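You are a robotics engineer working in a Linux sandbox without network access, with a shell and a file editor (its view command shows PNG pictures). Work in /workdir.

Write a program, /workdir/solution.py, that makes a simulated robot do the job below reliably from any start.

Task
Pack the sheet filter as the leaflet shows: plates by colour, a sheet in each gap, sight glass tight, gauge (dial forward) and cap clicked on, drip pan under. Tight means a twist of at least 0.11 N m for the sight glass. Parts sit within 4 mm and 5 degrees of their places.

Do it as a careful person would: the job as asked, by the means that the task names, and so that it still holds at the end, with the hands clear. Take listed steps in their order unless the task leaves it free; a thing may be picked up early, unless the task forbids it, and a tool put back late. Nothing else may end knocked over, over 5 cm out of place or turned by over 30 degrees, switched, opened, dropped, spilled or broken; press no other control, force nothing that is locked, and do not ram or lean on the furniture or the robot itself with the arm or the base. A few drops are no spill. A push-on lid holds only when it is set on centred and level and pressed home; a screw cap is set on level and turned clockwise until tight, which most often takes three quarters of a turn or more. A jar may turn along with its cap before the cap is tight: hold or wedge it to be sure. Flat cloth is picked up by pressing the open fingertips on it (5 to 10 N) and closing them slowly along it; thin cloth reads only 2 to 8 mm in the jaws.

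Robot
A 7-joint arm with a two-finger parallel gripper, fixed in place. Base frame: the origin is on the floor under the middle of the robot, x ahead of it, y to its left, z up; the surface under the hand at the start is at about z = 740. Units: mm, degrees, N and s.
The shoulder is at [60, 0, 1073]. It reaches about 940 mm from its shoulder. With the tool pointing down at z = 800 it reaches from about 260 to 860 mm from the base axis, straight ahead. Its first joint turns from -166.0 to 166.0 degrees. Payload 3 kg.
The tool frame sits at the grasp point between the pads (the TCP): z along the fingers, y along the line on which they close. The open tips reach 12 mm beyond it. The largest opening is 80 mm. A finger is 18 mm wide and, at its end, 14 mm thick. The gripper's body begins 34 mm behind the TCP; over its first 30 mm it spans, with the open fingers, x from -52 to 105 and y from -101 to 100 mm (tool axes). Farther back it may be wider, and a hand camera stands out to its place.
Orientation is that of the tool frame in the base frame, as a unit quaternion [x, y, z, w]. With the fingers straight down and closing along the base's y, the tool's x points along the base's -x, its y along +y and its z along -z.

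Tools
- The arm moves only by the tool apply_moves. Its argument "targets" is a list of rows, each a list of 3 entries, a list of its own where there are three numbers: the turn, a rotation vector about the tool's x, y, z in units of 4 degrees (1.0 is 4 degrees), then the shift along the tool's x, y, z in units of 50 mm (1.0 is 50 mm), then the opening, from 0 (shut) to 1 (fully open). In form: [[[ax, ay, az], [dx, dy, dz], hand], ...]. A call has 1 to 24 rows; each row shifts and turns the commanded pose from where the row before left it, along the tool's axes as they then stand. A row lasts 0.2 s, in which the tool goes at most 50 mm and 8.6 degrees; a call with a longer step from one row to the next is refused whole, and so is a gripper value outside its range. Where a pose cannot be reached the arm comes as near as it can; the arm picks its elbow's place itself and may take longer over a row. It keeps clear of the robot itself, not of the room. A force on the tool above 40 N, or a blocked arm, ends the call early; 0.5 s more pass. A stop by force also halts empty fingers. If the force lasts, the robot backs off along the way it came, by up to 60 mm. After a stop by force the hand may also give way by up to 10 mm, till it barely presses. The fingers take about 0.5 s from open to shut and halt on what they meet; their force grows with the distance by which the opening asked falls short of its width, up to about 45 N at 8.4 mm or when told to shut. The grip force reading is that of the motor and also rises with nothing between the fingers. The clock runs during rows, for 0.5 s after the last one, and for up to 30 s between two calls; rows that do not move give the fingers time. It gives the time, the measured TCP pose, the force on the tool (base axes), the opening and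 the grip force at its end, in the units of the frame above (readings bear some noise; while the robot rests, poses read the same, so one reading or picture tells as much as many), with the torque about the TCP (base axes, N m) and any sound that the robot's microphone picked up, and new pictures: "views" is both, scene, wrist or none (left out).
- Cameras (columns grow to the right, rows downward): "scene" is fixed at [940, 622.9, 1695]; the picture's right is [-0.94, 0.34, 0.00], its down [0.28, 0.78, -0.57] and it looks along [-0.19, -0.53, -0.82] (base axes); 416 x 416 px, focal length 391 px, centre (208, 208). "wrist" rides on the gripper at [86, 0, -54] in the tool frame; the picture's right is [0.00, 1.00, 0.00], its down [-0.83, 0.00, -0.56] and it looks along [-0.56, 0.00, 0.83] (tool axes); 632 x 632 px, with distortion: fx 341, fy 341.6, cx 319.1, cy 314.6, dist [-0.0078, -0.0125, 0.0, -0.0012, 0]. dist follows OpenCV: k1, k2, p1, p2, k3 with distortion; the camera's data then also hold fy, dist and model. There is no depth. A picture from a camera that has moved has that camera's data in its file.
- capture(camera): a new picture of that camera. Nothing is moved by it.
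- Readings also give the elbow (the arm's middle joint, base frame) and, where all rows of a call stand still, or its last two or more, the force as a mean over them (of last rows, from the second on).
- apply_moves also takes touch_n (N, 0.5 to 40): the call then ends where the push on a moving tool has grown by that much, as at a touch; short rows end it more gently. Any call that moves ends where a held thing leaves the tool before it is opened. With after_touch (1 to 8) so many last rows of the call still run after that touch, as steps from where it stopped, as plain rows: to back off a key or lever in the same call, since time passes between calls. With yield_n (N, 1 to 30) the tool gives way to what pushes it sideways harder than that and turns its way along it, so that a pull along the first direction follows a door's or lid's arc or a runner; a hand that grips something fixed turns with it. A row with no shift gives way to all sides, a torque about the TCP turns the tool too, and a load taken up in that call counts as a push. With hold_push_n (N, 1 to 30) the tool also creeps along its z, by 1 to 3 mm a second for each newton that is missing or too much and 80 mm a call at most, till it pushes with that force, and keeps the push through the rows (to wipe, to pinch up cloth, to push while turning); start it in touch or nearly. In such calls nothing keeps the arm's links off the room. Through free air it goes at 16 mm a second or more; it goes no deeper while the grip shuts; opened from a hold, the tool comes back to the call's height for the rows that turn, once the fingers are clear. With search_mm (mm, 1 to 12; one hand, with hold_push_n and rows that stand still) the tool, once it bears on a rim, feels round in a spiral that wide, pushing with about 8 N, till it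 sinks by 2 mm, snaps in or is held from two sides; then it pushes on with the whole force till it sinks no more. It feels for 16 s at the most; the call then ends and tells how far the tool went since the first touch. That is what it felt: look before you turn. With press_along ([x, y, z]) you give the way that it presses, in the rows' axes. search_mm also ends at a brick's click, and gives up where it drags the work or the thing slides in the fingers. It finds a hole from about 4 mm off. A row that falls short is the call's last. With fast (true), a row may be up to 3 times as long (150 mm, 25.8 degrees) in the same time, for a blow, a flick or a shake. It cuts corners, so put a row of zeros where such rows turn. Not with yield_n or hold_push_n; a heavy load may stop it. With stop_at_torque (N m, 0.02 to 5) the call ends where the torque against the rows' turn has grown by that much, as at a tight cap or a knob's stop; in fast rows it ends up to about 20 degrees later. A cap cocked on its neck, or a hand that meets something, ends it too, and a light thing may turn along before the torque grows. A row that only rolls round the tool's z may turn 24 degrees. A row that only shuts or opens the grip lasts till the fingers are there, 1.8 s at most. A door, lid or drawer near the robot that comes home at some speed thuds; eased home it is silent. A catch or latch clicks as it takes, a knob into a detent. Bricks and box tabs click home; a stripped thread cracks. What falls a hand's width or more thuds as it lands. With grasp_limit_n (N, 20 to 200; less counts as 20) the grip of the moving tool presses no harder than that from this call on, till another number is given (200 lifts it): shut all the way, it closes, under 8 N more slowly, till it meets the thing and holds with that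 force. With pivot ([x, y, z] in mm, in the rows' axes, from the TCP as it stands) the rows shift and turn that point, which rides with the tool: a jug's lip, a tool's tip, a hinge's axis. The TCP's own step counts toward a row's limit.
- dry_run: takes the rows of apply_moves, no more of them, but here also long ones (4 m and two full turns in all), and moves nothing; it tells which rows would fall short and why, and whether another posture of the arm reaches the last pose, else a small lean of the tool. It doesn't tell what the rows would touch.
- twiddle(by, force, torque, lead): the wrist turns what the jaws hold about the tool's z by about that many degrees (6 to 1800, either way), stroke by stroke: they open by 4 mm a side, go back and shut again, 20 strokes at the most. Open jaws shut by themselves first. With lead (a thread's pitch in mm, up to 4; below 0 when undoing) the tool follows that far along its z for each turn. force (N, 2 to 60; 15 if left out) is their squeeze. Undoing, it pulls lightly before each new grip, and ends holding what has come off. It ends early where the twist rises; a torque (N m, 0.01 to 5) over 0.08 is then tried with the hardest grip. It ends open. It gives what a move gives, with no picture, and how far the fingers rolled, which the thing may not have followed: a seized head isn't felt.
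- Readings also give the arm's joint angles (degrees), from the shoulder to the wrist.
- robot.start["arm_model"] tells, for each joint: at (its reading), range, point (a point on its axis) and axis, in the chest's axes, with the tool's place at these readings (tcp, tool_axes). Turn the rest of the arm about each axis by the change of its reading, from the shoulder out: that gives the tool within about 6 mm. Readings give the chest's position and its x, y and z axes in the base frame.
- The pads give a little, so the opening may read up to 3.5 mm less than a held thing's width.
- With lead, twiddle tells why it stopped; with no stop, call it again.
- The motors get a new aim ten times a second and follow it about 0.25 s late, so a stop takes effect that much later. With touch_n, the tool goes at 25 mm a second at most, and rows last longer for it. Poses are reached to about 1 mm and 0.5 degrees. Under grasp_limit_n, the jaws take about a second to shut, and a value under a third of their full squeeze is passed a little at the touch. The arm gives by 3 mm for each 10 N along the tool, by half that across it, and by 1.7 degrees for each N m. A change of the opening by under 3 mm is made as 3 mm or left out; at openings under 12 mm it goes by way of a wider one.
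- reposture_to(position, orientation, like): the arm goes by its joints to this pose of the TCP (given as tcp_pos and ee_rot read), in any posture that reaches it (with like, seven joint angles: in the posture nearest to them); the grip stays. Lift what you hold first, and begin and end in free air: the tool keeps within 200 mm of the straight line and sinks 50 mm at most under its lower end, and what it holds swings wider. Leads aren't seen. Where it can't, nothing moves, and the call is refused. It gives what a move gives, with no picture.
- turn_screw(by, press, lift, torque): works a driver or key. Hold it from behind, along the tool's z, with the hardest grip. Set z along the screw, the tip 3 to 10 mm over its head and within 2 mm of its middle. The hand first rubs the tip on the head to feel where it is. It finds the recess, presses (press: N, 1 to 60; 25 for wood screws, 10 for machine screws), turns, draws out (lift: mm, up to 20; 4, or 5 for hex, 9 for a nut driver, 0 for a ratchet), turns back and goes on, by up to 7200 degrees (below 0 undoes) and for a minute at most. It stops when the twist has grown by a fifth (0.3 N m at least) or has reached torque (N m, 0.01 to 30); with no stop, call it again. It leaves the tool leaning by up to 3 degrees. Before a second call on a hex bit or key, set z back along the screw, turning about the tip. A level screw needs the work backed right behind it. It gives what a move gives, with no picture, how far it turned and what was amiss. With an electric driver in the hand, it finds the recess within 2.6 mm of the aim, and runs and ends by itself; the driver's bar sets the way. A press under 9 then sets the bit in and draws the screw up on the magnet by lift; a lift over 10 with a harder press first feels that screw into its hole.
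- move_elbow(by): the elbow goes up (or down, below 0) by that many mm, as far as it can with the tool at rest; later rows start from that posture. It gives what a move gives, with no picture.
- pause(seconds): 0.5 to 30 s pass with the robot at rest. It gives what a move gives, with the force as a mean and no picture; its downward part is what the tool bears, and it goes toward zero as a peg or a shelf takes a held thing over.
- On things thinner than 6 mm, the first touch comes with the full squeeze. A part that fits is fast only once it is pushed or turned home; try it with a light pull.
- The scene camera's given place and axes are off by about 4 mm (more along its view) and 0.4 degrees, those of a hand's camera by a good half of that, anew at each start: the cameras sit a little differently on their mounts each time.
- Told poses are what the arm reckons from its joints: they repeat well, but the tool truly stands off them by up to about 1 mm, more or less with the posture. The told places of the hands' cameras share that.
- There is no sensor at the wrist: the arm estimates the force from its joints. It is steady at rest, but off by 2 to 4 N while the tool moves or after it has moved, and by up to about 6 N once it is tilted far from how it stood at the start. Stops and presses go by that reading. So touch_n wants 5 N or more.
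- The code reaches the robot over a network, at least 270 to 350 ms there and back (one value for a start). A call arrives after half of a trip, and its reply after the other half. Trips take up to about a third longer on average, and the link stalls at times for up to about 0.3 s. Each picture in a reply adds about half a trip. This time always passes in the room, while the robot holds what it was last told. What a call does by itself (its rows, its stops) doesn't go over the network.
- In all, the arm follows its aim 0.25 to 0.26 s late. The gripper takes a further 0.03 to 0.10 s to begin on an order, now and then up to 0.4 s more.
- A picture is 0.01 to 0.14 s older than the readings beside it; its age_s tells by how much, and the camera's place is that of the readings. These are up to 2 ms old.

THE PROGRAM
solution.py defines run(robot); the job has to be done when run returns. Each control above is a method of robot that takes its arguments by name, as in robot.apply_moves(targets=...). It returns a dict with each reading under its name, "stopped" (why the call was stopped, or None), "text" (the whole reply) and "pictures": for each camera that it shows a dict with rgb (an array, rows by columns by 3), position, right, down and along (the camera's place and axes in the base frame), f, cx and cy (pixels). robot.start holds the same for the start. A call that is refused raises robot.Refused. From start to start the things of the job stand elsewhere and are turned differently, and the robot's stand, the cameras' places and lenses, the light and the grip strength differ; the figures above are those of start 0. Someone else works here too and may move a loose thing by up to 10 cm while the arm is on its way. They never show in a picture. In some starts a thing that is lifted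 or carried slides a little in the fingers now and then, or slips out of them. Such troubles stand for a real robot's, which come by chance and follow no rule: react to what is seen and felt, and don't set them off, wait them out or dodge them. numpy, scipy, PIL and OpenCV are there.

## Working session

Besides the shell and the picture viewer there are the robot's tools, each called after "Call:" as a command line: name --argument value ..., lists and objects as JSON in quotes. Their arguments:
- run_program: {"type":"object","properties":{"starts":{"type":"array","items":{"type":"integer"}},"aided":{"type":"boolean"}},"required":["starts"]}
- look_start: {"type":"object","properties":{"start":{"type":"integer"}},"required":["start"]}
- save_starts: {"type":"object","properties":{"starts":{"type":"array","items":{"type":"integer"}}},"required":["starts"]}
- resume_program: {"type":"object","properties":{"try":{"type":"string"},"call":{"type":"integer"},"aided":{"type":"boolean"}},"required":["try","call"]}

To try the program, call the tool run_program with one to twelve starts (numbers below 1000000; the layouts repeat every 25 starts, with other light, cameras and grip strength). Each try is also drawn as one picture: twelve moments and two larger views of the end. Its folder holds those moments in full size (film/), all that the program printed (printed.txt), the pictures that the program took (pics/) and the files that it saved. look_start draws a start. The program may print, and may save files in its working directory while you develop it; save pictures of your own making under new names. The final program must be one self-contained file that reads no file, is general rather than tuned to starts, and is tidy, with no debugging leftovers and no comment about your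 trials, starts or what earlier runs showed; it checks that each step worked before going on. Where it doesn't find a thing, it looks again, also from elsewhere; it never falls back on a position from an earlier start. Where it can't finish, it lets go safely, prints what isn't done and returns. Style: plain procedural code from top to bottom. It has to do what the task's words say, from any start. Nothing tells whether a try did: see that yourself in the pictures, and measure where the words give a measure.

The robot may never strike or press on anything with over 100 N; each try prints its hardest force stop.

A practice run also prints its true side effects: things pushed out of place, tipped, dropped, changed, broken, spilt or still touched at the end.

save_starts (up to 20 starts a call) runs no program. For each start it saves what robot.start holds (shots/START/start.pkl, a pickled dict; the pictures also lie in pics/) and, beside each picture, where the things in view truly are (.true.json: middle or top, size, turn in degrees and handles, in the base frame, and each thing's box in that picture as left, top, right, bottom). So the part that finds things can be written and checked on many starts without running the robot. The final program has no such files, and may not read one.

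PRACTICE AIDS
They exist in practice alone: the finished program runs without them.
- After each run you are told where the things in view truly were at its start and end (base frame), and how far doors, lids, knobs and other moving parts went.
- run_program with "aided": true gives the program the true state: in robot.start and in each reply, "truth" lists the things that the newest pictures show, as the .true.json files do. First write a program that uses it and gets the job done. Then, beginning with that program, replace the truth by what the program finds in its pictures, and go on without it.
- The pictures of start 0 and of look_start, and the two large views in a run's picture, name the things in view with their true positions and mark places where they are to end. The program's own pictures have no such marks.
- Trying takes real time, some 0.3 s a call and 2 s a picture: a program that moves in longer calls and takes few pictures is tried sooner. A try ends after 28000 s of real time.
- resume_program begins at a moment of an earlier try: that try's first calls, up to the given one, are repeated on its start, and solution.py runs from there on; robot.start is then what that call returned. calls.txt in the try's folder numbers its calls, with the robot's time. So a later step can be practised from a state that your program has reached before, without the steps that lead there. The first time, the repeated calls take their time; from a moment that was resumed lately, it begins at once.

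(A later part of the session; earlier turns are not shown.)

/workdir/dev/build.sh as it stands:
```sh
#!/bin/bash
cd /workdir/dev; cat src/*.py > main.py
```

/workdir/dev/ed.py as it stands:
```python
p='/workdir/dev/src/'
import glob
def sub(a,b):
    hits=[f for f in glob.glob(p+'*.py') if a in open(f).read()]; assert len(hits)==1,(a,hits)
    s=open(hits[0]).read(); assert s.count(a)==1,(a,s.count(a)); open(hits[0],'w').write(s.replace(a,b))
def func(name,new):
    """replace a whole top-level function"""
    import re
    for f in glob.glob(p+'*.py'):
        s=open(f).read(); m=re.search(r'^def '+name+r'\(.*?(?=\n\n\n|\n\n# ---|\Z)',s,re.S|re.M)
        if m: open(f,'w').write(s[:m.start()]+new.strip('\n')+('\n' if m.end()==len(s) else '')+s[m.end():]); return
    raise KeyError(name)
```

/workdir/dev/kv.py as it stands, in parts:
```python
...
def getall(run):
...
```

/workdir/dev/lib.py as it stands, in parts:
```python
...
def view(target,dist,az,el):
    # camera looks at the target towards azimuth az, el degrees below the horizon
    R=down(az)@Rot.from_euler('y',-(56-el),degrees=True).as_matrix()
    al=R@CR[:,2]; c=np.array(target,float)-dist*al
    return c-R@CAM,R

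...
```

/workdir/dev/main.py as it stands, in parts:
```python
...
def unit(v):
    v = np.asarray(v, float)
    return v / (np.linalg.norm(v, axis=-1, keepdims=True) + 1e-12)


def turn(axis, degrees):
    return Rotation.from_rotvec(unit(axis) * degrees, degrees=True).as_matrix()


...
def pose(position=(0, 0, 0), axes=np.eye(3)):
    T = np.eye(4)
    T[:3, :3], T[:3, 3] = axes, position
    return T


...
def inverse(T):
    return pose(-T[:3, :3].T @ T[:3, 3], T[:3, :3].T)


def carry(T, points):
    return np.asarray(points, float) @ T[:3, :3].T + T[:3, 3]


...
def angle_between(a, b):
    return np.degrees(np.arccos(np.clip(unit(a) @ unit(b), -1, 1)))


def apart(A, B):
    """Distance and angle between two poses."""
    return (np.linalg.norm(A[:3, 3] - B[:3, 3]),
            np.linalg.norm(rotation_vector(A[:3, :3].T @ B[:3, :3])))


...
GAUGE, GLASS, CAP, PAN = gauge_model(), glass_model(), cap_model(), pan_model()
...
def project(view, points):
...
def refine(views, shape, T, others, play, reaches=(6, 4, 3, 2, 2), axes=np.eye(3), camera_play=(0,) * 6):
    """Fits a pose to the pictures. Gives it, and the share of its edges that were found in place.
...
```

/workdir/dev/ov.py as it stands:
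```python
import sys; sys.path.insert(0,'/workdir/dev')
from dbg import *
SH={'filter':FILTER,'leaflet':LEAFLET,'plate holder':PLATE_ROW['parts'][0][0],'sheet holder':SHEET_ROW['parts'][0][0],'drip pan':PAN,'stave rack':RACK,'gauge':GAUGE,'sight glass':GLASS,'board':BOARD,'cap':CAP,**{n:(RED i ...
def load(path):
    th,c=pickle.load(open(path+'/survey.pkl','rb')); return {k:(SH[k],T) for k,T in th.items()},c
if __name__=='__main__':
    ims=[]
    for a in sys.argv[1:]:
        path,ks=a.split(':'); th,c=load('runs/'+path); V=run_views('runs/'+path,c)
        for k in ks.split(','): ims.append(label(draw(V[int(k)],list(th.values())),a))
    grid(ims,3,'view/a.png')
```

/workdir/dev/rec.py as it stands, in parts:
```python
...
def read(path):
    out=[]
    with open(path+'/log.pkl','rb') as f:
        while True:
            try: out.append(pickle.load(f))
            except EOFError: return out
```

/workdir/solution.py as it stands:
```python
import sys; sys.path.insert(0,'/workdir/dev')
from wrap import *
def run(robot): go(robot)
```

View /workdir/view/a.png

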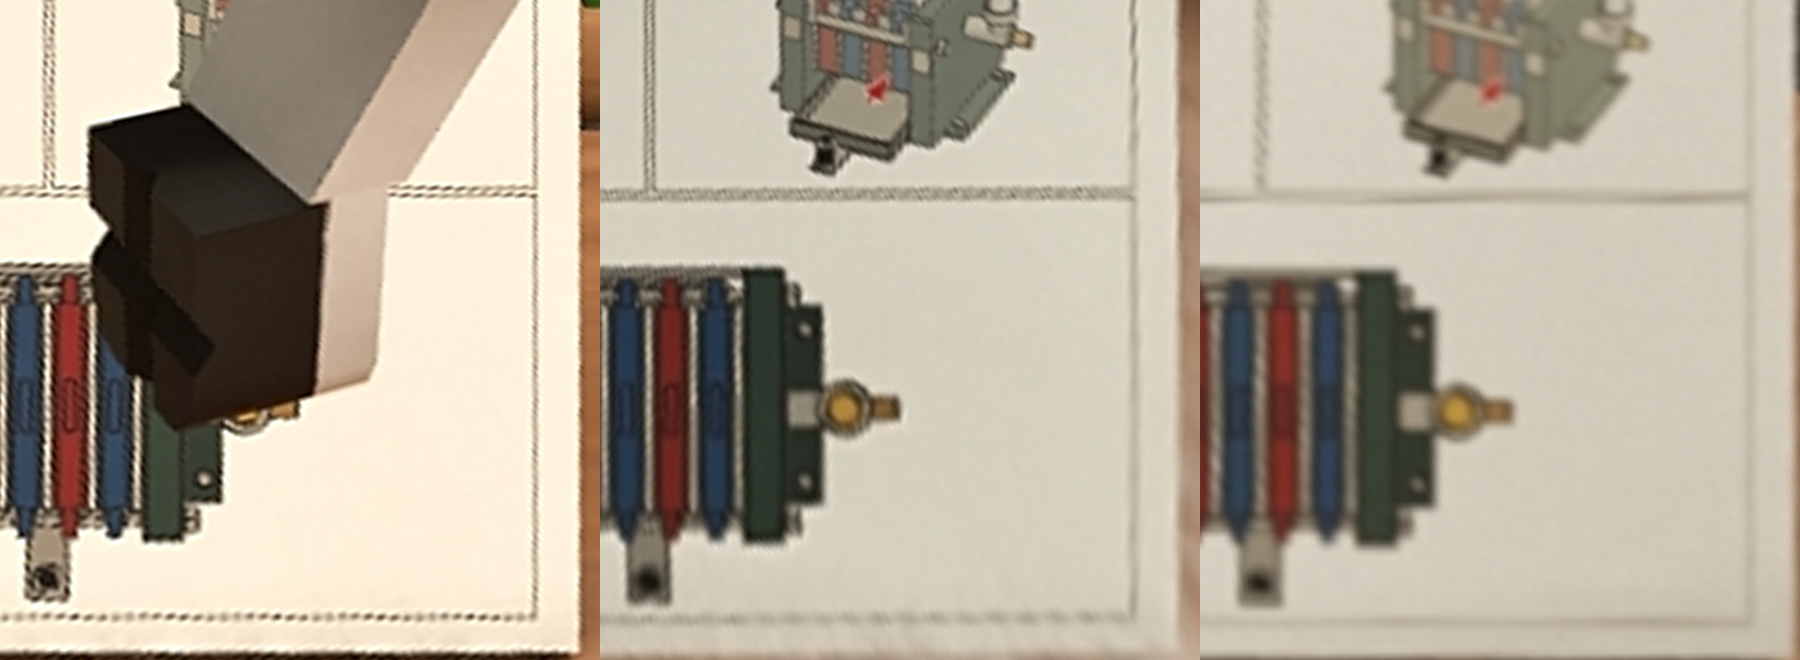

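```bash
cd /workdir/dev; cat rec.py; cat kin.py; cat opt.py | head -60; cat inhand.py; cat sm.py; cat lg.sh; ls /workdir/runs | tail -12
```

```text
import pickle,time
class Rec:
    def __init__(s,robot):
        s.r=robot; s.start=robot.start; s.Refused=robot.Refused; s.n=0; s.f=open('log.pkl','wb'); pickle.dump(('start',{},robot.start),s.f); s.t0=time.time(); s.txt=open('log.txt','w')
    def __getattr__(s,name):
        def call(**kw):
            try: r=getattr(s.r,name)(**kw)
            except s.Refused as e:
                print('   refused',name,e,file=s.txt,flush=True); pickle.dump((name,kw,str(e)),s.f); raise
            s.n+=1; pickle.dump((name,kw,r),s.f); s.f.flush()
            if name!='capture':
                extra=[l for l in r['text'].split('\n') if not l.startswith(('t:','tcp_pos','ee_rot','ft_force','wrist_torque','grip_width','grasp_force','joint a','elbow','chest','joints allow'))]
                print(f"  [{s.n}] {r.get('t')} {name[:5]} n{len(kw.get('targets',[]))}",{k:v for k,v in kw.items() if k not in('targets','position','orientation','like')} or '',r.get('tcp_pos'),'F',r.get('ft_force'),'w',r.get('grip_width'),r.get('grasp_force'),'q',[round(x) for x in r.get('joint angles',[])],*extra,file=s.txt,flush=True)
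            else: print(f"  [{s.n}] capture {kw['camera']}",file=s.txt,flush=True)
            return r
        return call
def read(path):
    out=[]
    with open(path+'/log.pkl','rb') as f:
        while True:
            try: out.append(pickle.load(f))
            except EOFError: return out
"""Kinematic rehearsal of the whole job on the 25 layouts, with perfect sight"""
import sys,io,time,os; sys.path.insert(0,'/workdir/dev')
from ov import *
import main as M
PLATE_SLOTS,SHEET_SLOTS,SLOT_Y=(-39,13,-13,39),(-52,-26,0,26,52),-1.6
FO=pickle.load(open('/workdir/dev/found.pkl','rb'))
def layout(s):
    f=f'/workdir/dev/surveys/{s}.pkl'; d=FO[s]
    if os.path.exists(f): th={k:(SH[k],T) for k,T in pickle.load(open(f,'rb'))[0].items()}
    else:
        th={n:(SH[n],d.get(k,lying(33*Z,20,X,90)[0])) for n,k in (('filter','filter'),('leaflet','leaflet'),('drip pan','pan'),('stave rack','rack'),('gauge','gauge'),('sight glass','glass'),('board','board'))}
        for row,k,names in ((PLATE_ROW,'plates',['plate holder']+PLATES),(SHEET_ROW,'sheets',['sheet holder']+SHEETS)):
            for n,(shape,pl) in zip(names,row['parts']): th[n]=shape,d[k]@pl@flat(0,0,0,180*(angle_between(d[k][:3,0],d['filter'][:3,0])>90))
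    th['board']=BOARD,facing_front(dict(things=th),th['board'][1])
    th.setdefault('cap',(CAP,d.get('cap',np.eye(4)))); tr=truth(s)
    for n,k in (('pressure gauge','gauge'),('sight glass','sight glass'),('vent cap','cap')):
        if n in tr:
            t=tr[n][0]; S,T=th[k]
            if t['tilt']<3: T=flat(0,0,0,t['yaw'] if k!='gauge' or abs((t['yaw']-yaw_of(T)+180)%360-180)<90 else t['yaw']+180)
            elif abs(angle_between(T[:3,2],Z)-t['tilt'])>8: T=flat(0,0,0,t['yaw'])@pose(axes=turn(X,t['tilt'])); print('guessed',s,k)
            th[k]=S,pose(np.array(t['centre'])-carry(T,S['middle']))@T
    return th
class Refused(Exception): pass
class Fake:
    Refused=Refused
    def __init__(s,st):
        s.start=st; s.arm=make_arm(st); s.q=np.array(st['joint angles'],float); s.w=80.; s.txt=io.StringIO(); s.n=0; s.job=None; s.worst=99
        s.T=pose(st['tcp_pos'],Rotation.from_quat(st['ee_rot']).as_matrix())
    def reply(s,**k):
        s.n+=1
        return {'tcp_pos':s.T[:3,3].tolist(),'ee_rot':Rotation.from_matrix(s.T[:3,:3]).as_quat().tolist(),'grip_width':s.w,'joint angles':s.q.tolist(),'stopped':None,'heard':'snap'}|k
    def apply_moves(s,targets,**o):
        for r,d,h in targets:
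            s.T=s.T@pose(np.array(d)*50,Rotation.from_rotvec(np.array(r)*4,degrees=True).as_matrix())
            q,ok=solve_joints(s.arm,s.T[None],s.q[None],14); s.q=q[0]
            if not ok[0]: print('SHORT',s.T[:3,3].round(),s.q.round(),file=s.txt)
            s.w=max(h*80,s.thick) if h==0 else h*80
        return s.reply()
    def reposture_to(s,position,orientation,like):
        s.T=pose(position,Rotation.from_quat(orientation).as_matrix()); s.q=np.array(like); return s.reply()
    def twiddle(s,**k): s.w=40; return s.reply(stopped='torque')
def rehearse(s,th=None,first=None,verbose=False):
    th=th or layout(s); R=Fake(start(s)); R.thick=0; t=time.time(); out=[]
    def survey(job): job['things']=dict(th); job['floor']=TABLE; R.job=job
    def take_hold(job,name,grip): R.thick=grip['thickness']; return TH(job,name,grip)
    def fit_part(job,name):
        if first and name not in first:
            if name in PLATES: job['things'][name]=SH[name],on_filter(job,PLATE_SLOTS[PLATES.index(name)],SLOT_Y,40)
            if name in SHEETS: job['things'][name]=SH[name],on_filter(job,SHEET_SLOTS[SHEETS.index(name)],SLOT_Y,40)
            return
        FP(job,name)
    M.survey=survey; M.take_hold=take_hold; M.fit_part=fit_part; M.confirm=lambda *a,**k:True; M.look_in_hand=lambda job:None
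    M.take_picture=lambda job:dict(eye=M.tool_pose(job)@job['mount']); M.click_on=M.screw_on=M.set_down; M.print=lambda *a,**k:print(*a,**({'file':R.txt}|k))
    M.run(R); txt=R.txt.getvalue()
    if verbose: return txt
    import re
    seen=[]
    for l in txt.split('\n'):
        m=re.match(r'plan (.*): direct (\S+) best (\S+) of (\d+)',l)
        if m and (float(m[3])>150 or m[2]!=m[3]): l=f'{m[1]} {m[2]}/{m[3]}'
        elif l.startswith('stroke'): l=l[l.index(' to ')+4:l.index(' grip')]+l[l.rindex(' o'):].replace(' ','')
        elif l.startswith("room: drag ['drip pan']") and seen and seen[-1].endswith('o6'): continue
        elif not l.startswith(('TROUBLE','Stopped','SHORT','room')): continue
        if l not in seen: seen.append(l)
    return f"{s}: "+'; '.join(seen)[:420]+f' ({time.time()-t:.0f}s)'
TH,FP=M.take_hold,M.fit_part
LATE=['gauge','sight glass','cap','drip pan']
def one(a): return rehearse(a[0],first=a[1])
if __name__=='__main__':
    from multiprocessing import Pool
    ss=range(25) if sys.argv[1]=='all' else map(int,sys.argv[1].split(','))
    first=LATE if 'late' in sys.argv else None
    if 'v' in sys.argv: print(rehearse(list(ss)[0],first=first,verbose=True))
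    else:
        with Pool(2) as p:
            for r in p.imap(one,[(s,first) for s in ss]): print(r,flush=True)
from why import *
def late(s):
    job=fake_job(start(s),layout(s))
    for n,x in zip(PLATES+SHEETS,PLATE_SLOTS+SHEET_SLOTS): job['things'][n]=SH[n],on_filter(job,x,SLOT_Y,40)
    return job
def ev(job,th):
    j=job|dict(things=th); S,T=th['gauge']; h=rate_grips(j,'gauge',T,S['grips'],False); t=rate_grips(j,'gauge',on_filter(j,-114,0,116.5),S['grips'],True)
    return f"{len(h)}/{min([c for c,_ in h.values()],default=np.inf):.0f}/{link(h,t)[0]:.0f}"
if __name__=='__main__':
  for s in (0,7,8,11,14,19,23):
    job=late(s); th=job['things']; out=[ev(job,th)]
    for o in ('sight glass','drip pan','leaflet','stave rack'): out.append(o[:5]+' '+ev(job,{k:v for k,v in th.items() if k!=o}))
    way=unit((job['arm']['point'][0]-middle_of(job,'gauge'))*(1,1,0))
    for d in (25,42,70):
        t2={k:(S,pose(way*d)@T if k in('board','gauge','cap','sight glass') else T) for k,(S,T) in th.items()}
        out.append(f'd{d} '+ev(job,t2)+' -g '+ev(job,{k:v for k,v in t2.items() if k!='sight glass'}))
    print(s,' | '.join(out))
"""in-hand fit against truth for aided runs"""
import sys,glob; sys.path.insert(0,'/workdir/dev')
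from kv import *
np.set_printoptions(precision=1,suppress=True)
TN={'sheet':'filter sheet','plate':'plate','gauge':'pressure gauge','glass':'sight glass','cap':'vent cap','pan':'drip pan'}
for path in sorted(glob.glob('/workdir/runs/'+sys.argv[1]+'*')):
    run=path.split('/')[-1]; K,V=getall(run); L=read(path)
    for i,(tag,v,name,poses,th) in enumerate(K):
        if tag!='hand': continue
        tr=L[v['call']][2].get('truth'); tr=tr if isinstance(tr,list) else tr['things']
        key=[t for k,t in TN.items() if k in name][0]; c=[carry(T,SH[name]['middle']) for T in poses]
        cand=[t for t in tr if key in t['name']]
        if not cand: continue
        t=min(cand,key=lambda t:np.linalg.norm(t['centre']-c[0]))
        e=[(np.array(t['centre'])-x)@poses[1][:3,:3] for x in c]
        if max(np.linalg.norm(e,axis=1))>float(sys.argv[2]): print(run[9:],i,name,'fit err',e[0],'slid',e[1],'tilt',t['tilt'],round(angle_between(poses[0][:3,2],Z),1))
"""short summary of runs: only the notable lines"""
import sys,re,glob,numpy as np
for path in sorted(glob.glob(f'/workdir/runs/{sys.argv[1]}*')):
    out=[]; cur=''
    for l in open(path+'/log.txt'):
        l=l.strip('\n')
        if l.startswith('  ['):
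            if 'heard' in l and 'snap' not in l: out.append('HEARD '+cur+' '+l[l.index('heard'):][:40])
            if 'stopped' in l and not re.search('changed by as much|sank and bears|twist at the wrist',l): out.append('STOP '+cur+l[:8]+l[l.index('stopped'):][:110])
            continue
        n=[float(x) for x in re.findall(r'-?\d+\.?\d*(?:e[-+]\d+)?',re.sub(r'sheet \d|confirm\d','',l))]
        if l.startswith('plan'):
            cur=l[5:l.index(':')].replace(' plate','')
            if ' of 1 ' not in l: out.append(l)
        elif l.startswith('confirm'):
            if n[3]<0.55 or n[0]>3: out.append(f"{l[7:l.index(' moved')]} mv{n[0]} col{n[2]} sh{n[3]}")
        elif l.startswith('in hand'):
            if n[0]<0.5 or max(map(abs,n[1:4]))>2.5 or max(map(abs,n[4:]))>2: out.append('hand '+cur+' '+' '.join('%g'%x for x in n))
        elif l.startswith('set down'):
            if n[0]>3: out.append(cur+' '+l)
        elif l.startswith('off'):
            if n[0]>2.5 or n[1]>3: out.append(cur+' '+l)
        elif l.startswith('glass touches'):
            if not 3<n[0]<7.5: out.append(l)
        elif l.startswith('stroke'): out.append(re.sub(r'\.|  ','',l))
        elif l.startswith(('TROUBLE','no snap','   refused')): out.append(l[:140])
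        elif n and ' [' in l and n[0]<0.4: out.append(l[:l.index(' [')])
    print('##',path.split('/')[-1],'; '.join(out)[:int(sys.argv[2]) if len(sys.argv)>2 else 1500])
#!/bin/bash
# lg.sh run [from-pattern]
grep -v '^  \[' runs/$1/log.txt | sed -E 's/  +/ /g; s/\[ /[/g; s/ \]/]/g; s/ plate//; s/-0\.0?([] ])/0\1/g; s/\.0?([] ])/\1/g; s/ tilt 0.0$//; s/confirm/c/; s/ moved / /; s/colour /col/' | sed -n "/${2:-.}/,\$p" | cut -c1-190
022_start2
023_start0
023_start11
023_start2
024_start0
024_start1
024_start14
024_start19
024_start2
024_start22
024_start23
024_start7
```

```bash
cd /workdir; for s in 0 1 7 14 19 22 23; do echo == $s; dev/lg.sh 024_start$s 'stroke|drip pan|room' | tail -14 | cut -c1-150; done
```

```text
== 0
== 1
== 7
== 14
== 19
== 22
== 23
```

```bash
cd /workdir; for s in 0 1 7 14 19 22 23; do echo == $s; dev/lg.sh 024_start$s 'stroke' | grep -v '^off' | tail -6 | cut -c1-110; done
```

```text
== 0
stroke -65 to -41 grip [12 -92 41] lean 0 o6
room: drag ['drip pan'] [0 23 0] lean 0
c1 drip pan [1.9 0.9] col0.50 0.72 [0.6 -41.8 0.6] yaw -0.8 tilt 0.2
stroke -42 to -23 grip [0 -104 28] lean 3 o0
c1 drip pan [0.4 0.1] col0.43 0.65 [0.6 -41.4 0.6] yaw -0.9 tilt 0.2
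c1 drip pan [2.7 0.2] col0.42 0.58 [0.8 -20.6 0.2] yaw 0 tilt 0.3
== 1
stroke -110 to -53 grip [0 -81 18] lean 0 o36
c1 drip pan [1.7 1.4] col0.57 0.60 [0.2 -110.5 0.5] yaw -0.7 tilt 0.2
c1 drip pan [0.8 0.5] col0.55 0.62 [-1.3 -53.4 0] yaw 0.7 tilt 0.2
stroke -53 to -20 grip [0 -104 29] lean 9 o0
c1 drip pan [0.7 0.2] col0.49 0.66 [-1.9 -52.9 0] yaw 0.9 tilt 0.2
c1 drip pan [2.3 0.2] col0.41 0.54 [-2 -19.6 1.4] yaw 0.3 tilt 0.3
== 7
stroke -17 to -20 grip [0 -104 30] lean 14 o0
c1 drip pan [0.4 0.1] col0.47 0.62 [-0.3 -17.2 -0.3] yaw 0 tilt 0.4
c1 drip pan [4.8 0.2] col0.50 0.61 [-0.1 -16.9 -0.1] yaw 0 tilt 0.3
stroke -17 to -20 grip [0 -104 30] lean 14 o0
c1 drip pan [0.1 0.1] col0.53 0.59 [0 -16.9 -0.1] yaw -0.1 tilt 0.3
c1 drip pan [4.2 0.2] col0.49 0.63 [-0.1 -17.5 -0.2] yaw -0.1 tilt 0.3
== 14
stroke -35 to -20 grip [0 -104 30] lean 14 o0
c1 drip pan [0.4 0.4] col0.47 0.68 [-0.2 -34.6 0.2] yaw 0.4 tilt 0.1
c1 drip pan [4.6 0.1] col0.48 0.59 [-0.7 -16.9 0] yaw 0.2 tilt 0.3
stroke -17 to -20 grip [0 -81 21] lean 30 o36
c1 drip pan [1.6 0.7] col0.61 0.47 [-1.3 -18.4 0] yaw 0.9 tilt 0.3
c1 drip pan [2.2 1] col0.53 0.51 [-1.2 -22.8 0.6] yaw 0.9 tilt 0.1
== 19
stroke -25 to -20 grip [0 -104 29] lean 6 o0
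c1 drip pan [0.4 0.2] col0.37 0.63 [-0.1 -24.3 0.2] yaw -0.2 tilt 0.2
c1 drip pan [3.8 0.2] col0.35 0.55 [-0.3 -17 0] yaw 0.1 tilt 0.2
stroke -17 to -20 grip [0 -104 29] lean 9 o0
c1 drip pan [0.6 0.1] col0.39 0.58 [0 -17.6 0] yaw 0 tilt 0.2
c1 drip pan [3.6 0.2] col0.35 0.62 [0.2 -17.5 0.5] yaw 0.1 tilt 0.1
== 22
stroke -45 to -26 grip [0 -104 28] lean 0 o0
c1 drip pan [1 0.1] col0.37 0.74 [0.4 -43.8 -0.2] yaw -1.1 tilt 0.1
c1 drip pan [2.3 1.1] col0.35 0.63 [1.1 -24 0.5] yaw -1.2 tilt 0.1
stroke -24 to -20 grip [-22 -104 29] lean 6 o30
c1 drip pan [0.2 0.2] col0.48 0.63 [1 -23.8 0.5] yaw -1 tilt 0.1
c1 drip pan [2.6 0.8] col0.46 0.62 [1.3 -18.3 0.5] yaw -1 tilt 0.1
== 23
stroke -178 to -20 grip [0 -81 21] lean 30 o36
c1 drip pan [0.6 0.1] col0.86 0.86 [-0.4 -178.4 0] yaw -0.1
c1 drip pan [1.5 0.5] col0.64 0.58 [-1.4 -21 -0.2] yaw 0.3 tilt 0.3
```

```bash
cd /workdir; cat dev/top.py | head -30; python3 dev/top.py 2,8,11; dev/lg.sh 024_start2 'room' | tail -8
```

```text
import sys; sys.path.insert(0,'/workdir/dev')
from why import *
def draw(job,title,extra=(),sc=0.36,W=480,H=400):
    im=np.full((H,W,3),255,np.uint8); F=inverse(job['things']['filter'][1])
    px=lambda p:np.c_[W/2+p[:,0]*sc,H/2-p[:,1]*sc].astype(np.int32)
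    for n,(S,T) in list(job['things'].items())+[('x',e) for e in extra]:
        col=dict(gauge=(0,0,0),cap=(0,200,255),leaflet=(200,200,200),board=(100,200,220),filter=(0,120,0),x=(255,0,255)).get(n,(0,0,220) if 'red' in n else (220,0,0) if 'blue' in n else (120,120,120))
        for _,c in S['solids']: cv2.polylines(im,[cv2.convexHull(px(carry(F@T,c)))],True,col,1)
    r=carry(F,job['arm']['point'][1])[None]; c=tuple(map(int,px(r)[0])); cv2.circle(im,c,6,(0,0,255),-1)
    for d in (400,800): cv2.circle(im,c,int(d*sc),(200,200,255),1)
    cv2.putText(im,title,(5,18),0,0.6,(0,0,0),2); cv2.rectangle(im,(0,0),(W-1,H-1),(0,0,0)); return im
def sheet(ims,n=3,f='/workdir/view/a.png'):
    while len(ims)%n: ims.append(ims[0]*0+255)
    cv2.imwrite(f,np.vstack([np.hstack(ims[k:k+n]) for k in range(0,len(ims),n)]))
if __name__=='__main__':
    sheet([draw(fake_job(start(int(s)),layout(int(s))),s) for s in sys.argv[1].split(',')])
room: drag ['sheet holder'] [-40 0 0] lean 0
```

View /workdir/view/a.png

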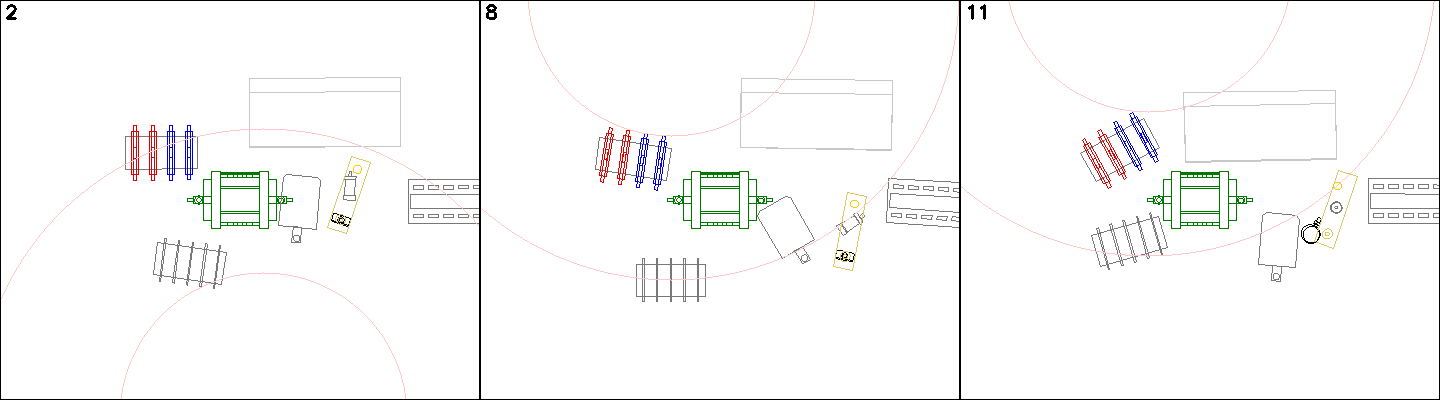

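```bash
cd /workdir; cat dev/kv.py; tail -12 runs/024_start2/log.txt | cut -c1-230; ls runs/024_start2/pics | tail -8
```

```text
"""kv.py run [idx,...]: list or draw kept fits"""
import sys; sys.path.insert(0,'/workdir/dev')
from ov import *
def kept(path):
    out=[]
    with open(path+'/kept.pkl','rb') as f:
        while True:
            try: out.append(pickle.load(f))
            except EOFError: return out
def getall(run):
    path='/workdir/runs/'+run; th,c=load(path); V=run_views(path,c); L=read(path)
    # call number ignoring refusals
    n=0; num={}
    for i,(nm,k,r) in enumerate(L):
        if i and not isinstance(r,str): n+=1
        num[i]=n
    for v in V: v['n']=num[v['call']]
    K=kept(path)
    return [(tag,max((v for v in V if v['n']<=n),key=lambda v:v['n']),name,poses,{k:(SH[k],T) for k,T in t.items()}) for tag,n,name,poses,t in K],V
if __name__=='__main__':
    K,V=getall(sys.argv[1])
    if len(sys.argv)==2: print(' | '.join(f"{i}:{k[0][0]} {k[2].replace(' plate','').replace('sheet ','s')} [{k[1]['n']}]" for i,k in enumerate(K)))
    else:
        ims=[label(draw(K[i][1],[(SH[K[i][2]],K[i][3][0])]),f"{i} {K[i][0]} {K[i][2]}") for i in map(int,sys.argv[2].split(','))]
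        grid(ims,min(3,len(ims)),'/workdir/view/a.png')
confirm2 drip pan moved [0.5 0.2] colour 0.87 0.73 [164.  -25.5   0. ] yaw -5.1 tilt 0.0
off 164.0 5.1
room: drag ['sheet holder'] [-40.   0.   0.] lean 0
  [267] 587.8 apply n2  [599.4, -125.0, 981.1] F [-0.7, 1.0, 0.1] w 6.1 0.1 q [-9, 7, -4, 123, 1, 50, -49] mean force: [-0.6, 1.05, 0.12]
  [268] 589.0 repos n0  [604.9, -126.0, 1030.5] F [-0.8, 0.3, -0.2] w 6.1 0.1 q [-9, 2, -4, 124, 1, 50, -49]
  [269] 591.6 repos n0  [533.9, 267.1, 882.3] F [-2.0, -0.3, 1.3] w 6.1 0.1 q [28, 15, 1, 132, -1, 28, 22]
  [270] 592.8 repos n0  [517.4, 257.6, 835.9] F [-0.3, 2.3, 2.0] w 6.1 0.0 q [28, 20, 1, 132, -1, 28, 23]
  [271] 594.0 apply n2  [518.1, 257.5, 800.4] F [0.0, 0.1, 0.6] w 6.1 0.0 q [28, 25, 1, 131, -1, 24, 23]
  [272] 595.3 apply n2 {'touch_n': 8} [518.1, 257.4, 789.2] F [-1.0, 1.0, 1.4] w 6.1 0.0 q [28, 26, 1, 131, -1, 23, 23]
  [273] 597.3 apply n6 {'hold_push_n': 8, 'press_along': [-0.0, -0.0, 0.9999999999999998]} [517.7, 257.4, 786.6] F [-4.0, -0.4, 6.2] w 6.1 0.0 q [28, 27, 1, 131, -1, 22, 23] mean force: [-3.63, -0.27, 5.9]
  [274] 598.5 apply n11 {'hold_push_n': 8, 'press_along': [-0.0, -0.0, 0.9999999999999998]} [517.8, 260.4, 786.6] F [0.2, -0.4, 1.3] w 6.1 0.1 q [28, 27, 1, 131, -1, 22, 23] stops so far: 1, the hardest at 40 N stopped in row 3: t
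  [275] 601.0 repos n0  [376.9, 397.4, 1185.8] F [1.0, 0.8, 0.2] w 6.1 0.0 q [50, -10, 2, 113, 0, 77, 51] stops so far: 1, the hardest at 40 N
298_wrist.json
298_wrist.png
304_wrist.json
304_wrist.png
308_wrist.json
308_wrist.png
310_wrist.json
310_wrist.png
```

```bash
cd /workdir; cat > dev/hv.py <<'E'
import sys; sys.path.insert(0,'/workdir/dev')
from kv import *
K,V=getall(sys.argv[1]); th=K[-1][4]; S,T=th['sheet holder']
first=[k[1]['n'] for k in K if k[2]=='sheet 4'][0]
c=[]
for v in V:
    p=project(v,carry(T,S['corners']))
    if v['n']>first and (p>-60).all() and (p<690).all(): c.append((cv2.contourArea(cv2.convexHull(p.astype(np.float32))),v['n'],v))
c.sort(key=lambda a:-a[0]); print([(int(a),n) for a,n,_ in c])
ims=[]
for a,n,v in c[:2]:
    p=project(v,carry(T,S['corners'])); im=np.clip(v['image'],0,255).astype(np.uint8)[...,::-1]
    lo=np.clip(p.min(0)-30,0,632).astype(int); hi=np.clip(p.max(0)+30,0,632).astype(int); s=800/max(hi-lo)
    im=cv2.resize(im[lo[1]:hi[1],lo[0]:hi[0]],None,fx=s,fy=s,interpolation=cv2.INTER_CUBIC)
    for b in (box(-96,96,-45,45,0,8),box(-88,88,-40,40,8,34)):
        q=(project(v,carry(T,b))-lo+.5)*s
        for x in q: cv2.circle(im,tuple(map(int,x)),3,(0,0,255),-1)
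    o=np.zeros((800,800,3),np.uint8); o[:im.shape[0],:im.shape[1]]=im[:800,:800]; ims.append(o)
cv2.imwrite('/workdir/view/a.png',np.hstack(ims))
E
python3 dev/hv.py 024_start2; grep -a '\[274\]' runs/024_start2/log.txt | cut -c200-
```

```text
[(53789, 131), (34217, 168), (33905, 160), (13555, 127), (12137, 229), (11491, 255), (11320, 261), (11112, 121), (10445, 152), (4791, 209), (0, 172), (0, 177), (0, 243), (0, 248)]
est at 40 N stopped in row 3: the force on the tool passed its limit at 40 N (the readings are from after the stop); the commanded pose is now the measured one
```

View /workdir/view/a.png

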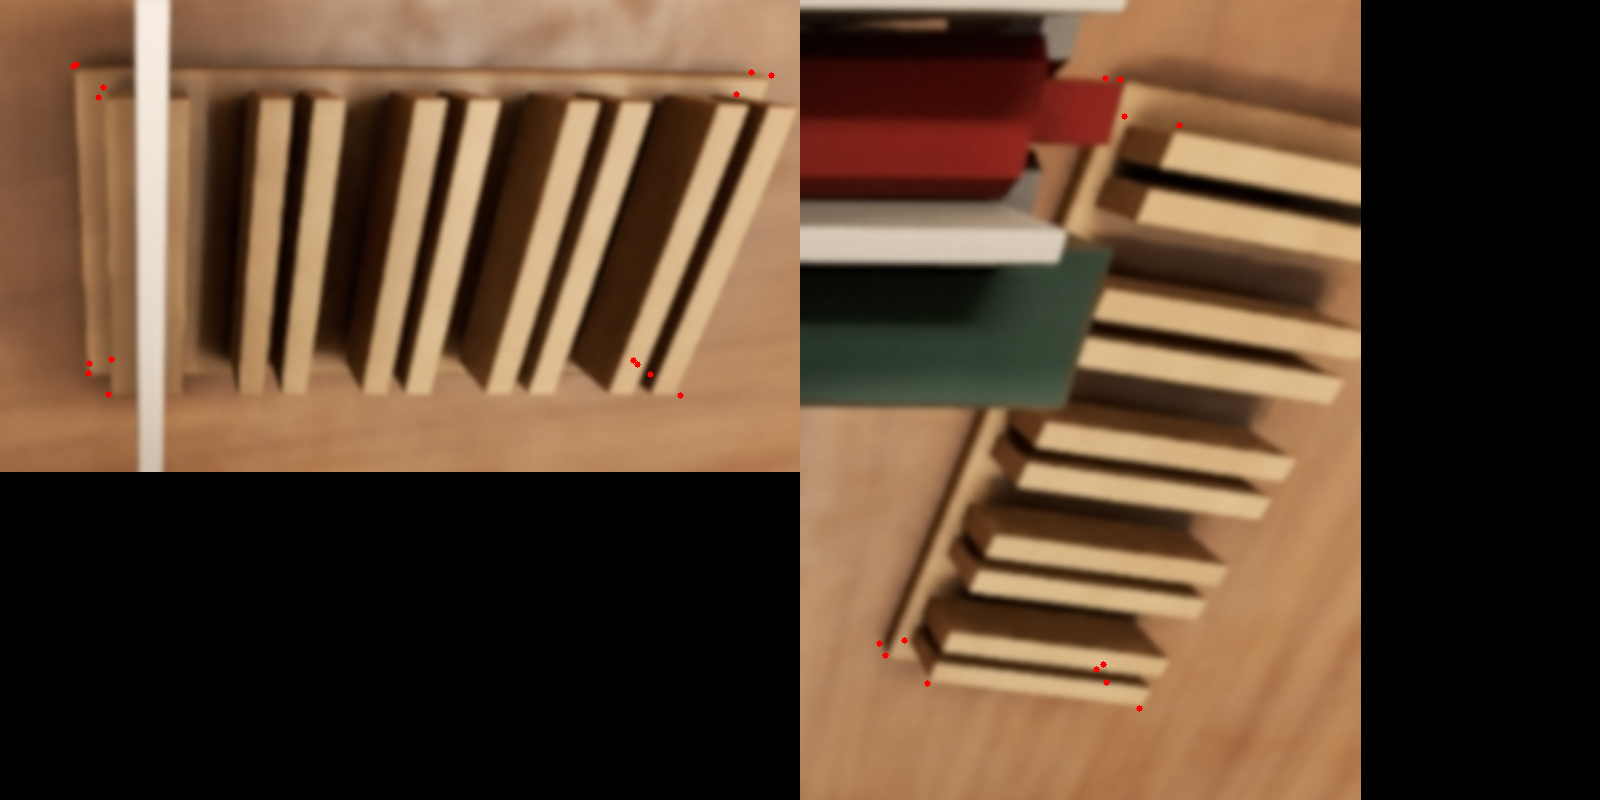

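```bash
cd /workdir; ls -d runs/*_start2 runs/*_start8; for r in runs/02[0-3]_start2 runs/01*_start2; do echo == $r; grep -a -n -i 'holder' $r/log.txt | head -5; done; sed -n '/TROUBLE\|stroke/,$p' runs/023_start2/log.txt | grep -a -v capture | cut -c1-170 | head -30
```

```text
runs/004_start2
runs/005_start2
runs/008_start2
runs/008_start8
runs/016_start2
runs/017_start2
runs/022_start2
runs/023_start2
runs/024_start2
== runs/022_start2
23:plate holder 0.61 [-217.3  131.2    0. ] yaw 0.3 tilt 0.0
24:sheet holder 0.55 [-139.1 -176.5    0. ] yaw -7.7 tilt 0.0
== runs/023_start2
1:drag sheet holder inf 0 [-0. 30. -0.]
== runs/016_start2
== runs/017_start2
23:plate holder 0.61 [-217.3  131.3    0. ] yaw 0.3 tilt 0.0
24:sheet holder 0.56 [-139.1 -176.5   -0. ] yaw -7.7 tilt 0.0
```

```bash
cd /workdir; cut -c1-200 runs/023_start2/log.txt | head -30; echo; grep -a -v '^  \[' runs/022_start2/log.txt | tail -22 | cut -c1-120; ls runs/022_start2 runs/023_start2; 
```

```text
drag sheet holder inf 0 [-0. 30. -0.]
  [1] 1.6 apply n2  [377.3, 397.7, 1125.9] F [-0.4, 0.0, -0.2] w 5.5 0.1 q [51, -9, 0, 120, 0, 68, 51] mean force: [-0.37, 0.06, -0.14]

filter 0.46 [661.8  65.4 740. ] yaw -90.0 tilt 0.0
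leaflet 0.71 [236.2 242.8   0. ] yaw 0.3 tilt 0.0
plate holder 0.61 [-217.3  131.2    0. ] yaw 0.3 tilt 0.0
sheet holder 0.55 [-139.1 -176.5    0. ] yaw -7.7 tilt 0.0
drip pan 0.66 [164.5 -25.5   0. ] yaw -5.2 tilt 0.0
stave rack 0.52 [579.7  -4.1   0. ] yaw -179.9 tilt 0.0
filter 0.45 [661.7  65.4 740. ] yaw -90.0 tilt 0.0
gauge 0.23 [330.2  94.3  24.7] yaw 157.9 tilt 98.4
gauge 0.62 [279.6 -54.5  12.3] yaw -18.4 tilt 0.0
sight glass 0.48 [ 3.037e+02 -1.000e-01  2.470e+01] yaw 177.9 tilt 90.6
board 0.52 [302.5  14.1   0. ] yaw -18.3 tilt 0.0
cap 0.46 [325.9  84.9   8.4] yaw 90.0 tilt 0.0
runs/022_start2:
calls.txt
film
film.png
log.pkl
log.txt
pics
printed.txt
solution.py
survey.pkl

runs/023_start2:
calls.txt
film
film.png
log.pkl
log.txt
pics
printed.txt
solution.py
survey.pkl
```

```bash
cd /workdir; for r in runs/022_start2; do grep -a -v capture $r/log.txt | tail -16 | cut -c1-260; done; cat runs/022_start2/solution.py; cat runs/022_start2/printed.txt | tail
```

```text
  [31] 85.5 repos n0  [649.5, -263.3, 940.4] F [0.2, -0.3, 0.5] w 80.0 0.1 q [-23, 26, 0, 102, -6, 55, -57]
gauge 0.23 [330.2  94.3  24.7] yaw 157.9 tilt 98.4
  [33] 94.9 repos n0  [723.7, -263.7, 912.5] F [-0.9, 2.4, -0.3] w 80.0 0.0 q [-22, 42, -2, 78, 10, 65, 52]
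  [35] 97.6 repos n0  [735.8, -253.9, 912.0] F [-0.8, 0.5, 0.1] w 80.0 0.0 q [-20, 48, 0, 68, 0, 74, 0]
  [37] 101.2 repos n0  [732.5, -239.6, 911.6] F [-0.6, 0.2, 0.6] w 80.0 0.1 q [-18, 42, 0, 78, -9, 65, -53]
gauge 0.62 [279.6 -54.5  12.3] yaw -18.4 tilt 0.0
sight glass 0.48 [ 3.037e+02 -1.000e-01  2.470e+01] yaw 177.9 tilt 90.6
board 0.52 [302.5  14.1   0. ] yaw -18.3 tilt 0.0
cap 0.46 [325.9  84.9   8.4] yaw 90.0 tilt 0.0
  [39] 115.3 apply n2  [732.6, -239.6, 911.7] F [-0.5, 0.2, 0.6] w 0.0 24.2 q [-18, 42, 0, 78, -9, 65, -53] mean force: [-0.53, 0.24, 0.65]
  [40] 117.7 repos n0  [742.9, -166.1, 1045.7] F [0.9, 1.5, -0.1] w 0.0 24.0 q [-14, 25, 2, 90, -11, 59, -52]
  [41] 120.9 repos n0  [386.1, 41.6, 858.9] F [-1.0, -0.2, 1.7] w 0.0 24.1 q [-3, -8, 4, 166, 71, 33, -143]
  [42] 122.5 repos n0  [467.3, 69.8, 811.8] F [-1.3, 0.4, 2.1] w 0.0 24.4 q [5, 13, 0, 149, 70, 31, -142]
  [43] 125.3 apply n5 {'touch_n': 8} [470.5, 94.6, 769.1] F [-0.5, -0.8, 3.1] w 0.0 23.3 q [6, 21, 4, 144, 80, 28, -150]
  [44] 127.3 apply n4 {'touch_n': 20} [474.5, 125.4, 769.1] F [-1.8, -0.5, 1.9] w 0.0 24.2 q [8, 22, 6, 143, 83, 26, -148]
  [45] 128.6 apply n2  [471.2, 100.6, 811.7] F [-0.5, -0.3, 0.8] w 0.0 23.8 q [7, 13, 3, 148, 73, 29, -141]
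import sys; sys.path.insert(0,'/workdir/dev')
from wrap import *
from main import *
S=int(os.getcwd().split('start')[-1].split('_')[0])
def extra(job):
    if S==0:
        real_fit(job,'gauge'); real_fit(job,'sight glass')
    if S==14:
        B,T=job['things']['board']
        B.update(grips=[make_grip((0,y,2+tip_depth(lean)),way,lean,55.6,16) for y in (-95,-40,35,60,92) for way in (X,-X) for lean in range(-45,46,15)],lift=30,release=14)
        c,g=min(rate_grips(job,'board',T,B['grips'],False).values(),key=lambda p:p[0]); log(job,c,g)
        take_hold(job,'board',g)
        d=-40*unit((middle_of(job,'gauge')-job['arm']['point'][0])*(1,1,0))
        print(feel_to(job,pose(d)@job['aim'],20),job['reply']['ft_force'])
        release(job); take_picture(job)
    if S==2:
        B,T=job['things']['sheet holder']; s=np.sign(T[:3,0]@on_filter(job,0,0,0)[:3,0])
        G=[make_grip((s*(96+9+6),0,14+tip_depth(l)),w,l,0,0) for w in (Y,-Y) for l in (-30,-15,0,15,30)]
        B.update(lift=30); c,g=min(rate_grips(job,'sheet holder',T,G,False).values(),key=lambda p:p[0])
        set_opening(job,0); travel(job,drawn_back(T@g['pose'])); feel_to(job,T@g['pose'])
        print(feel_to(job,T@flat(-s*31,0,0)@g['pose'],20),job['reply']['ft_force']); slide(job,drawn_back(job['aim']))
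def run(robot): go(robot,first='none',extra=extra)
0.0 [-1.8, -0.5, 1.9]
The filter is packed.
97
```

```bash
cd /workdir; cat > dev/inhand2.py <<'E'
"""re-run the in-hand fit against truth for aided runs"""
import sys,glob; sys.path.insert(0,'/workdir/dev')
from kv import *
import main as M
np.set_printoptions(precision=1,suppress=True)
TN={'sheet':'filter sheet','plate':'plate','gauge':'pressure gauge','glass':'sight glass','cap':'vent cap','pan':'drip pan'}
def cases(prefixes):
    out=[]
    for path in sorted(p for x in prefixes for p in glob.glob('/workdir/runs/'+x+'*')):
        run=path.split('/')[-1]; K,V=getall(run); L=read(path)
        for i,(tag,v,name,poses,th) in enumerate(K):
            if tag!='hand': continue
            tr=L[v['call']][2].get('truth'); tr=tr if isinstance(tr,list) else tr['things']
            key=[t for k,t in TN.items() if k in name][0]; c=carry(poses[0],SH[name]['middle'])
            cand=[t for t in tr if key in t['name']]
            if cand: out.append((run[9:],i,name,v,poses,th,min(cand,key=lambda t:np.linalg.norm(t['centre']-c))))
    return out
if __name__=='__main__':
  for run,i,name,v,poses,th,t in cases(sys.argv[1].split(',')):
    share,T=M.fit_in_hand(v,SH[name],poses[1],list(th.values()))
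    e=[(np.array(t['centre'])-carry(P,SH[name]['middle']))@poses[1][:3,:3] for P in (T,poses[0],poses[1])]
    if max(np.linalg.norm(e,axis=1))>float(sys.argv[2]) or name=='gauge': print(run,i,name[:8],'%.2f'%share,'new',e[0],'old',e[1],'none',e[2],'tilt',t['tilt'],*[round(angle_between(P[:3,2],Z),1) for P in (T,poses[0],poses[1])])
E
cd dev; python3 - <<'E'
from ed import *
func('fit_in_hand','''
def fit_in_hand(view, shape, expected, others):
    """The pose of a held thing, which may have slid and turned between the pads, and how well it fits."""
    tool, best = view["tool"], (-np.inf, 0, expected)
    down, closing, dial = unit(-tool[2, :3] * (1, 0, 1)), tool[:3, 1], expected[:3, 1]
    axes, play = tool[:3, :3], (1.5, 0.3, 1.5, 0.3, 2, 0.3)
    if shape is GAUGE and abs(dial @ closing) < 0.5:
        axes, play = np.c_[np.cross(closing, dial), closing, dial], (1.5, 0.3, 1, 0.3, 0.5, 3)
    slips = [(sunk, angle) for sunk in range(0, 25, 3) for angle in (0, -5, 5, -11, 11)]
    for sunk, angle in slips:
        guess = tool @ pose(sunk * down, turn(Y, angle)) @ inverse(tool) @ expected
        T, share = refine([view], shape, guess, others, play, (14, 8, 5, 3, 2), axes)
        merit = share - 0.003 * sum(apart(T, expected)) - 0.08 * bool(sunk or angle)
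        if merit > best[0]:
            best = merit, share, T
        if best[0] > 0.85:
            break
    return best[1:]
''')
E
./build.sh; cd ..; time python3 dev/inhand2.py 024 2.2
```

```text
0 13 sheet 1 0.95 new [ 0.4 -4.1 -0.1] old [ 0.4 -4.1 -0.1] none [  1.    7.4 -10.2] tilt 9 10.8 10.8 0.2
0 14 sheet 1 0.90 new [0.1 0.4 0.3] old [0.1 0.4 0.3] none [-0.  -3.9  2.1] tilt 2 1.7 1.7 0.4
0 17 sheet 2 0.91 new [0.6 0.6 0.1] old [0.6 0.6 0.1] none [ 0.9  1.7 -1.8] tilt 2 1.9 1.9 0.2
0 23 sheet 4 0.95 new [ 0.5 -1.8 -1.3] old [ 0.5 -1.8 -1.3] none [  0.4  10.2 -12.3] tilt 11 10.8 10.8 0.1
0 35 gauge 0.58 new [ 0.1 -0.6 -0.5] old [ 0.1 -0.7 -0.7] none [ 0.4 -0.5 -0.6] tilt 0 0.3 1.7 0.0
0 42 sight gl 0.90 new [0.4 0.1 4.4] old [0.4 0.1 4.4] none [ 0.5  0.9 -0.6] tilt 1 0.6 0.6 0.1
1 29 gauge 0.61 new [-0.4  0.9 -1.9] old [-0.8  0.3 -1.2] none [-0.7  1.2 -1.5] tilt 91 90.5 91.4 90.2
1 32 gauge 0.51 new [ 0.5  0.1 -1.5] old [ 0.5  0.5 -1.3] none [ 0.7  1.1 -1.8] tilt 1 0.4 2.5 0.2
14 30 sight gl 0.60 new [0.7 0.6 0.3] old [0.5 1.  1. ] none [ 2.  -1.4  0.2] tilt 6 6.1 6.2 0.1
14 33 gauge 0.71 new [ 0.9 -0.1 -1.8] old [ 0.9 -0.5 -1.8] none [ 0.8 -0.5 -2.6] tilt 90 90.0 91.2 89.9
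14 36 gauge 0.63 new [ 1.4 -0.7 -0.5] old [ 0.7 -4.5  1. ] none [ 1.3 -1.3 -0.4] tilt 0 0.3 3.5 0.3
14 37 gauge 0.42 new [-0.7 -5.9  2.5] old [-0.2 -3.8  1.9] none [-1.  -4.8  3.7] tilt 6 2.2 5.3 1.6
14 50 drip pan 0.68 new [ 1.5 -2.4  1.4] old [ 1.5 -2.4  1.4] none [ 1.4 -1.1 -1.3] tilt 1 0.1 0.1 0.2
19 25 sheet 5 0.98 new [-0.3  0.6 -2.1] old [-0.3  0.6 -2.1] none [-0.4 -0.6 -0.3] tilt 0 1.2 1.2 0.3
19 33 gauge 0.82 new [-0.4 -0.  -0.9] old [-0.4 -0.  -0.9] none [-0.6 -0.1  0.3] tilt 67 68.2 68.2 68.1
19 36 gauge 0.79 new [-0.1 -0.3 -1.3] old [-0.1 -0.3 -1.3] none [-0.4 -0.4 -1.3] tilt 0 0.5 0.5 0.3
2 22 sheet 4 0.95 new [ 0.2  0.3 -0.3] old [ 0.2  0.3 -0.3] none [ 0.2  3.3 -4.3] tilt 3 2.7 2.7 0.2
2 29 gauge 0.75 new [ 1.2  0.2 -0.5] old [ 1.3  0.2 -0.5] none [ 1.9  0.2 -0.1] tilt 1 0.6 0.5 0.2
22 29 drip pan 0.81 new [ 0.  -2.2  0.6] old [ 0.  -2.2  0.6] none [ 0.7 -2.3 -0.6] tilt 0 0.2 0.2 0.1
22 33 gauge 0.63 new [ 0.7 -0.2 -0.7] old [ 0.7 -0.2 -0.6] none [ 0.6 -0.5 -0.9] tilt 0 0.2 0.5 0.2
23 29 gauge 0.59 new [ 0.7 -0.5 -0.7] old [ 0.8 -0.7 -0.5] none [ 0.6 -0.5 -1.6] tilt 90 90.1 90.5 89.9
23 32 gauge 0.59 new [-0.3 -0.5 -0.1] old [-0.3 -1.6  0.4] none [-0.  -1.1 -0.6] tilt 0 0.3 4.3 0.3
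7 23 sheet 4 0.94 new [ 0.2 -0.3 -0.1] old [ 0.2 -0.3 -0.1] none [ 0.1  4.  -4.6] tilt 5 4.7 4.7 0.0
7 31 gauge 0.59 new [-0.5 -0.3 -0. ] old [-0.4 -1.5 -0.8] none [-0.4 -1.  -0.5] tilt 0 0.2 3.0 0.1
7 38 sight gl 0.81 new [0.3 0.6 1.7] old [0.3 0.6 1.7] none [-0.4 -0.5 -3. ] tilt 0 4.1 4.1 0.1
7 41 sight gl 0.64 new [-0.5  0.1 -0.5] old [-0.8  0.1  0.1] none [-1.8 -0.2 -2.5] tilt 2 1.7 2.4 0.0
7 49 drip pan 0.69 new [-0.7 -1.8  1.6] old [-0.7 -1.8  1.6] none [-0.3  0.1 -0.5] tilt 1 0.6 0.6 0.3
real	1m2.664s
user	1m0.316s
sys	0m2.035s
```

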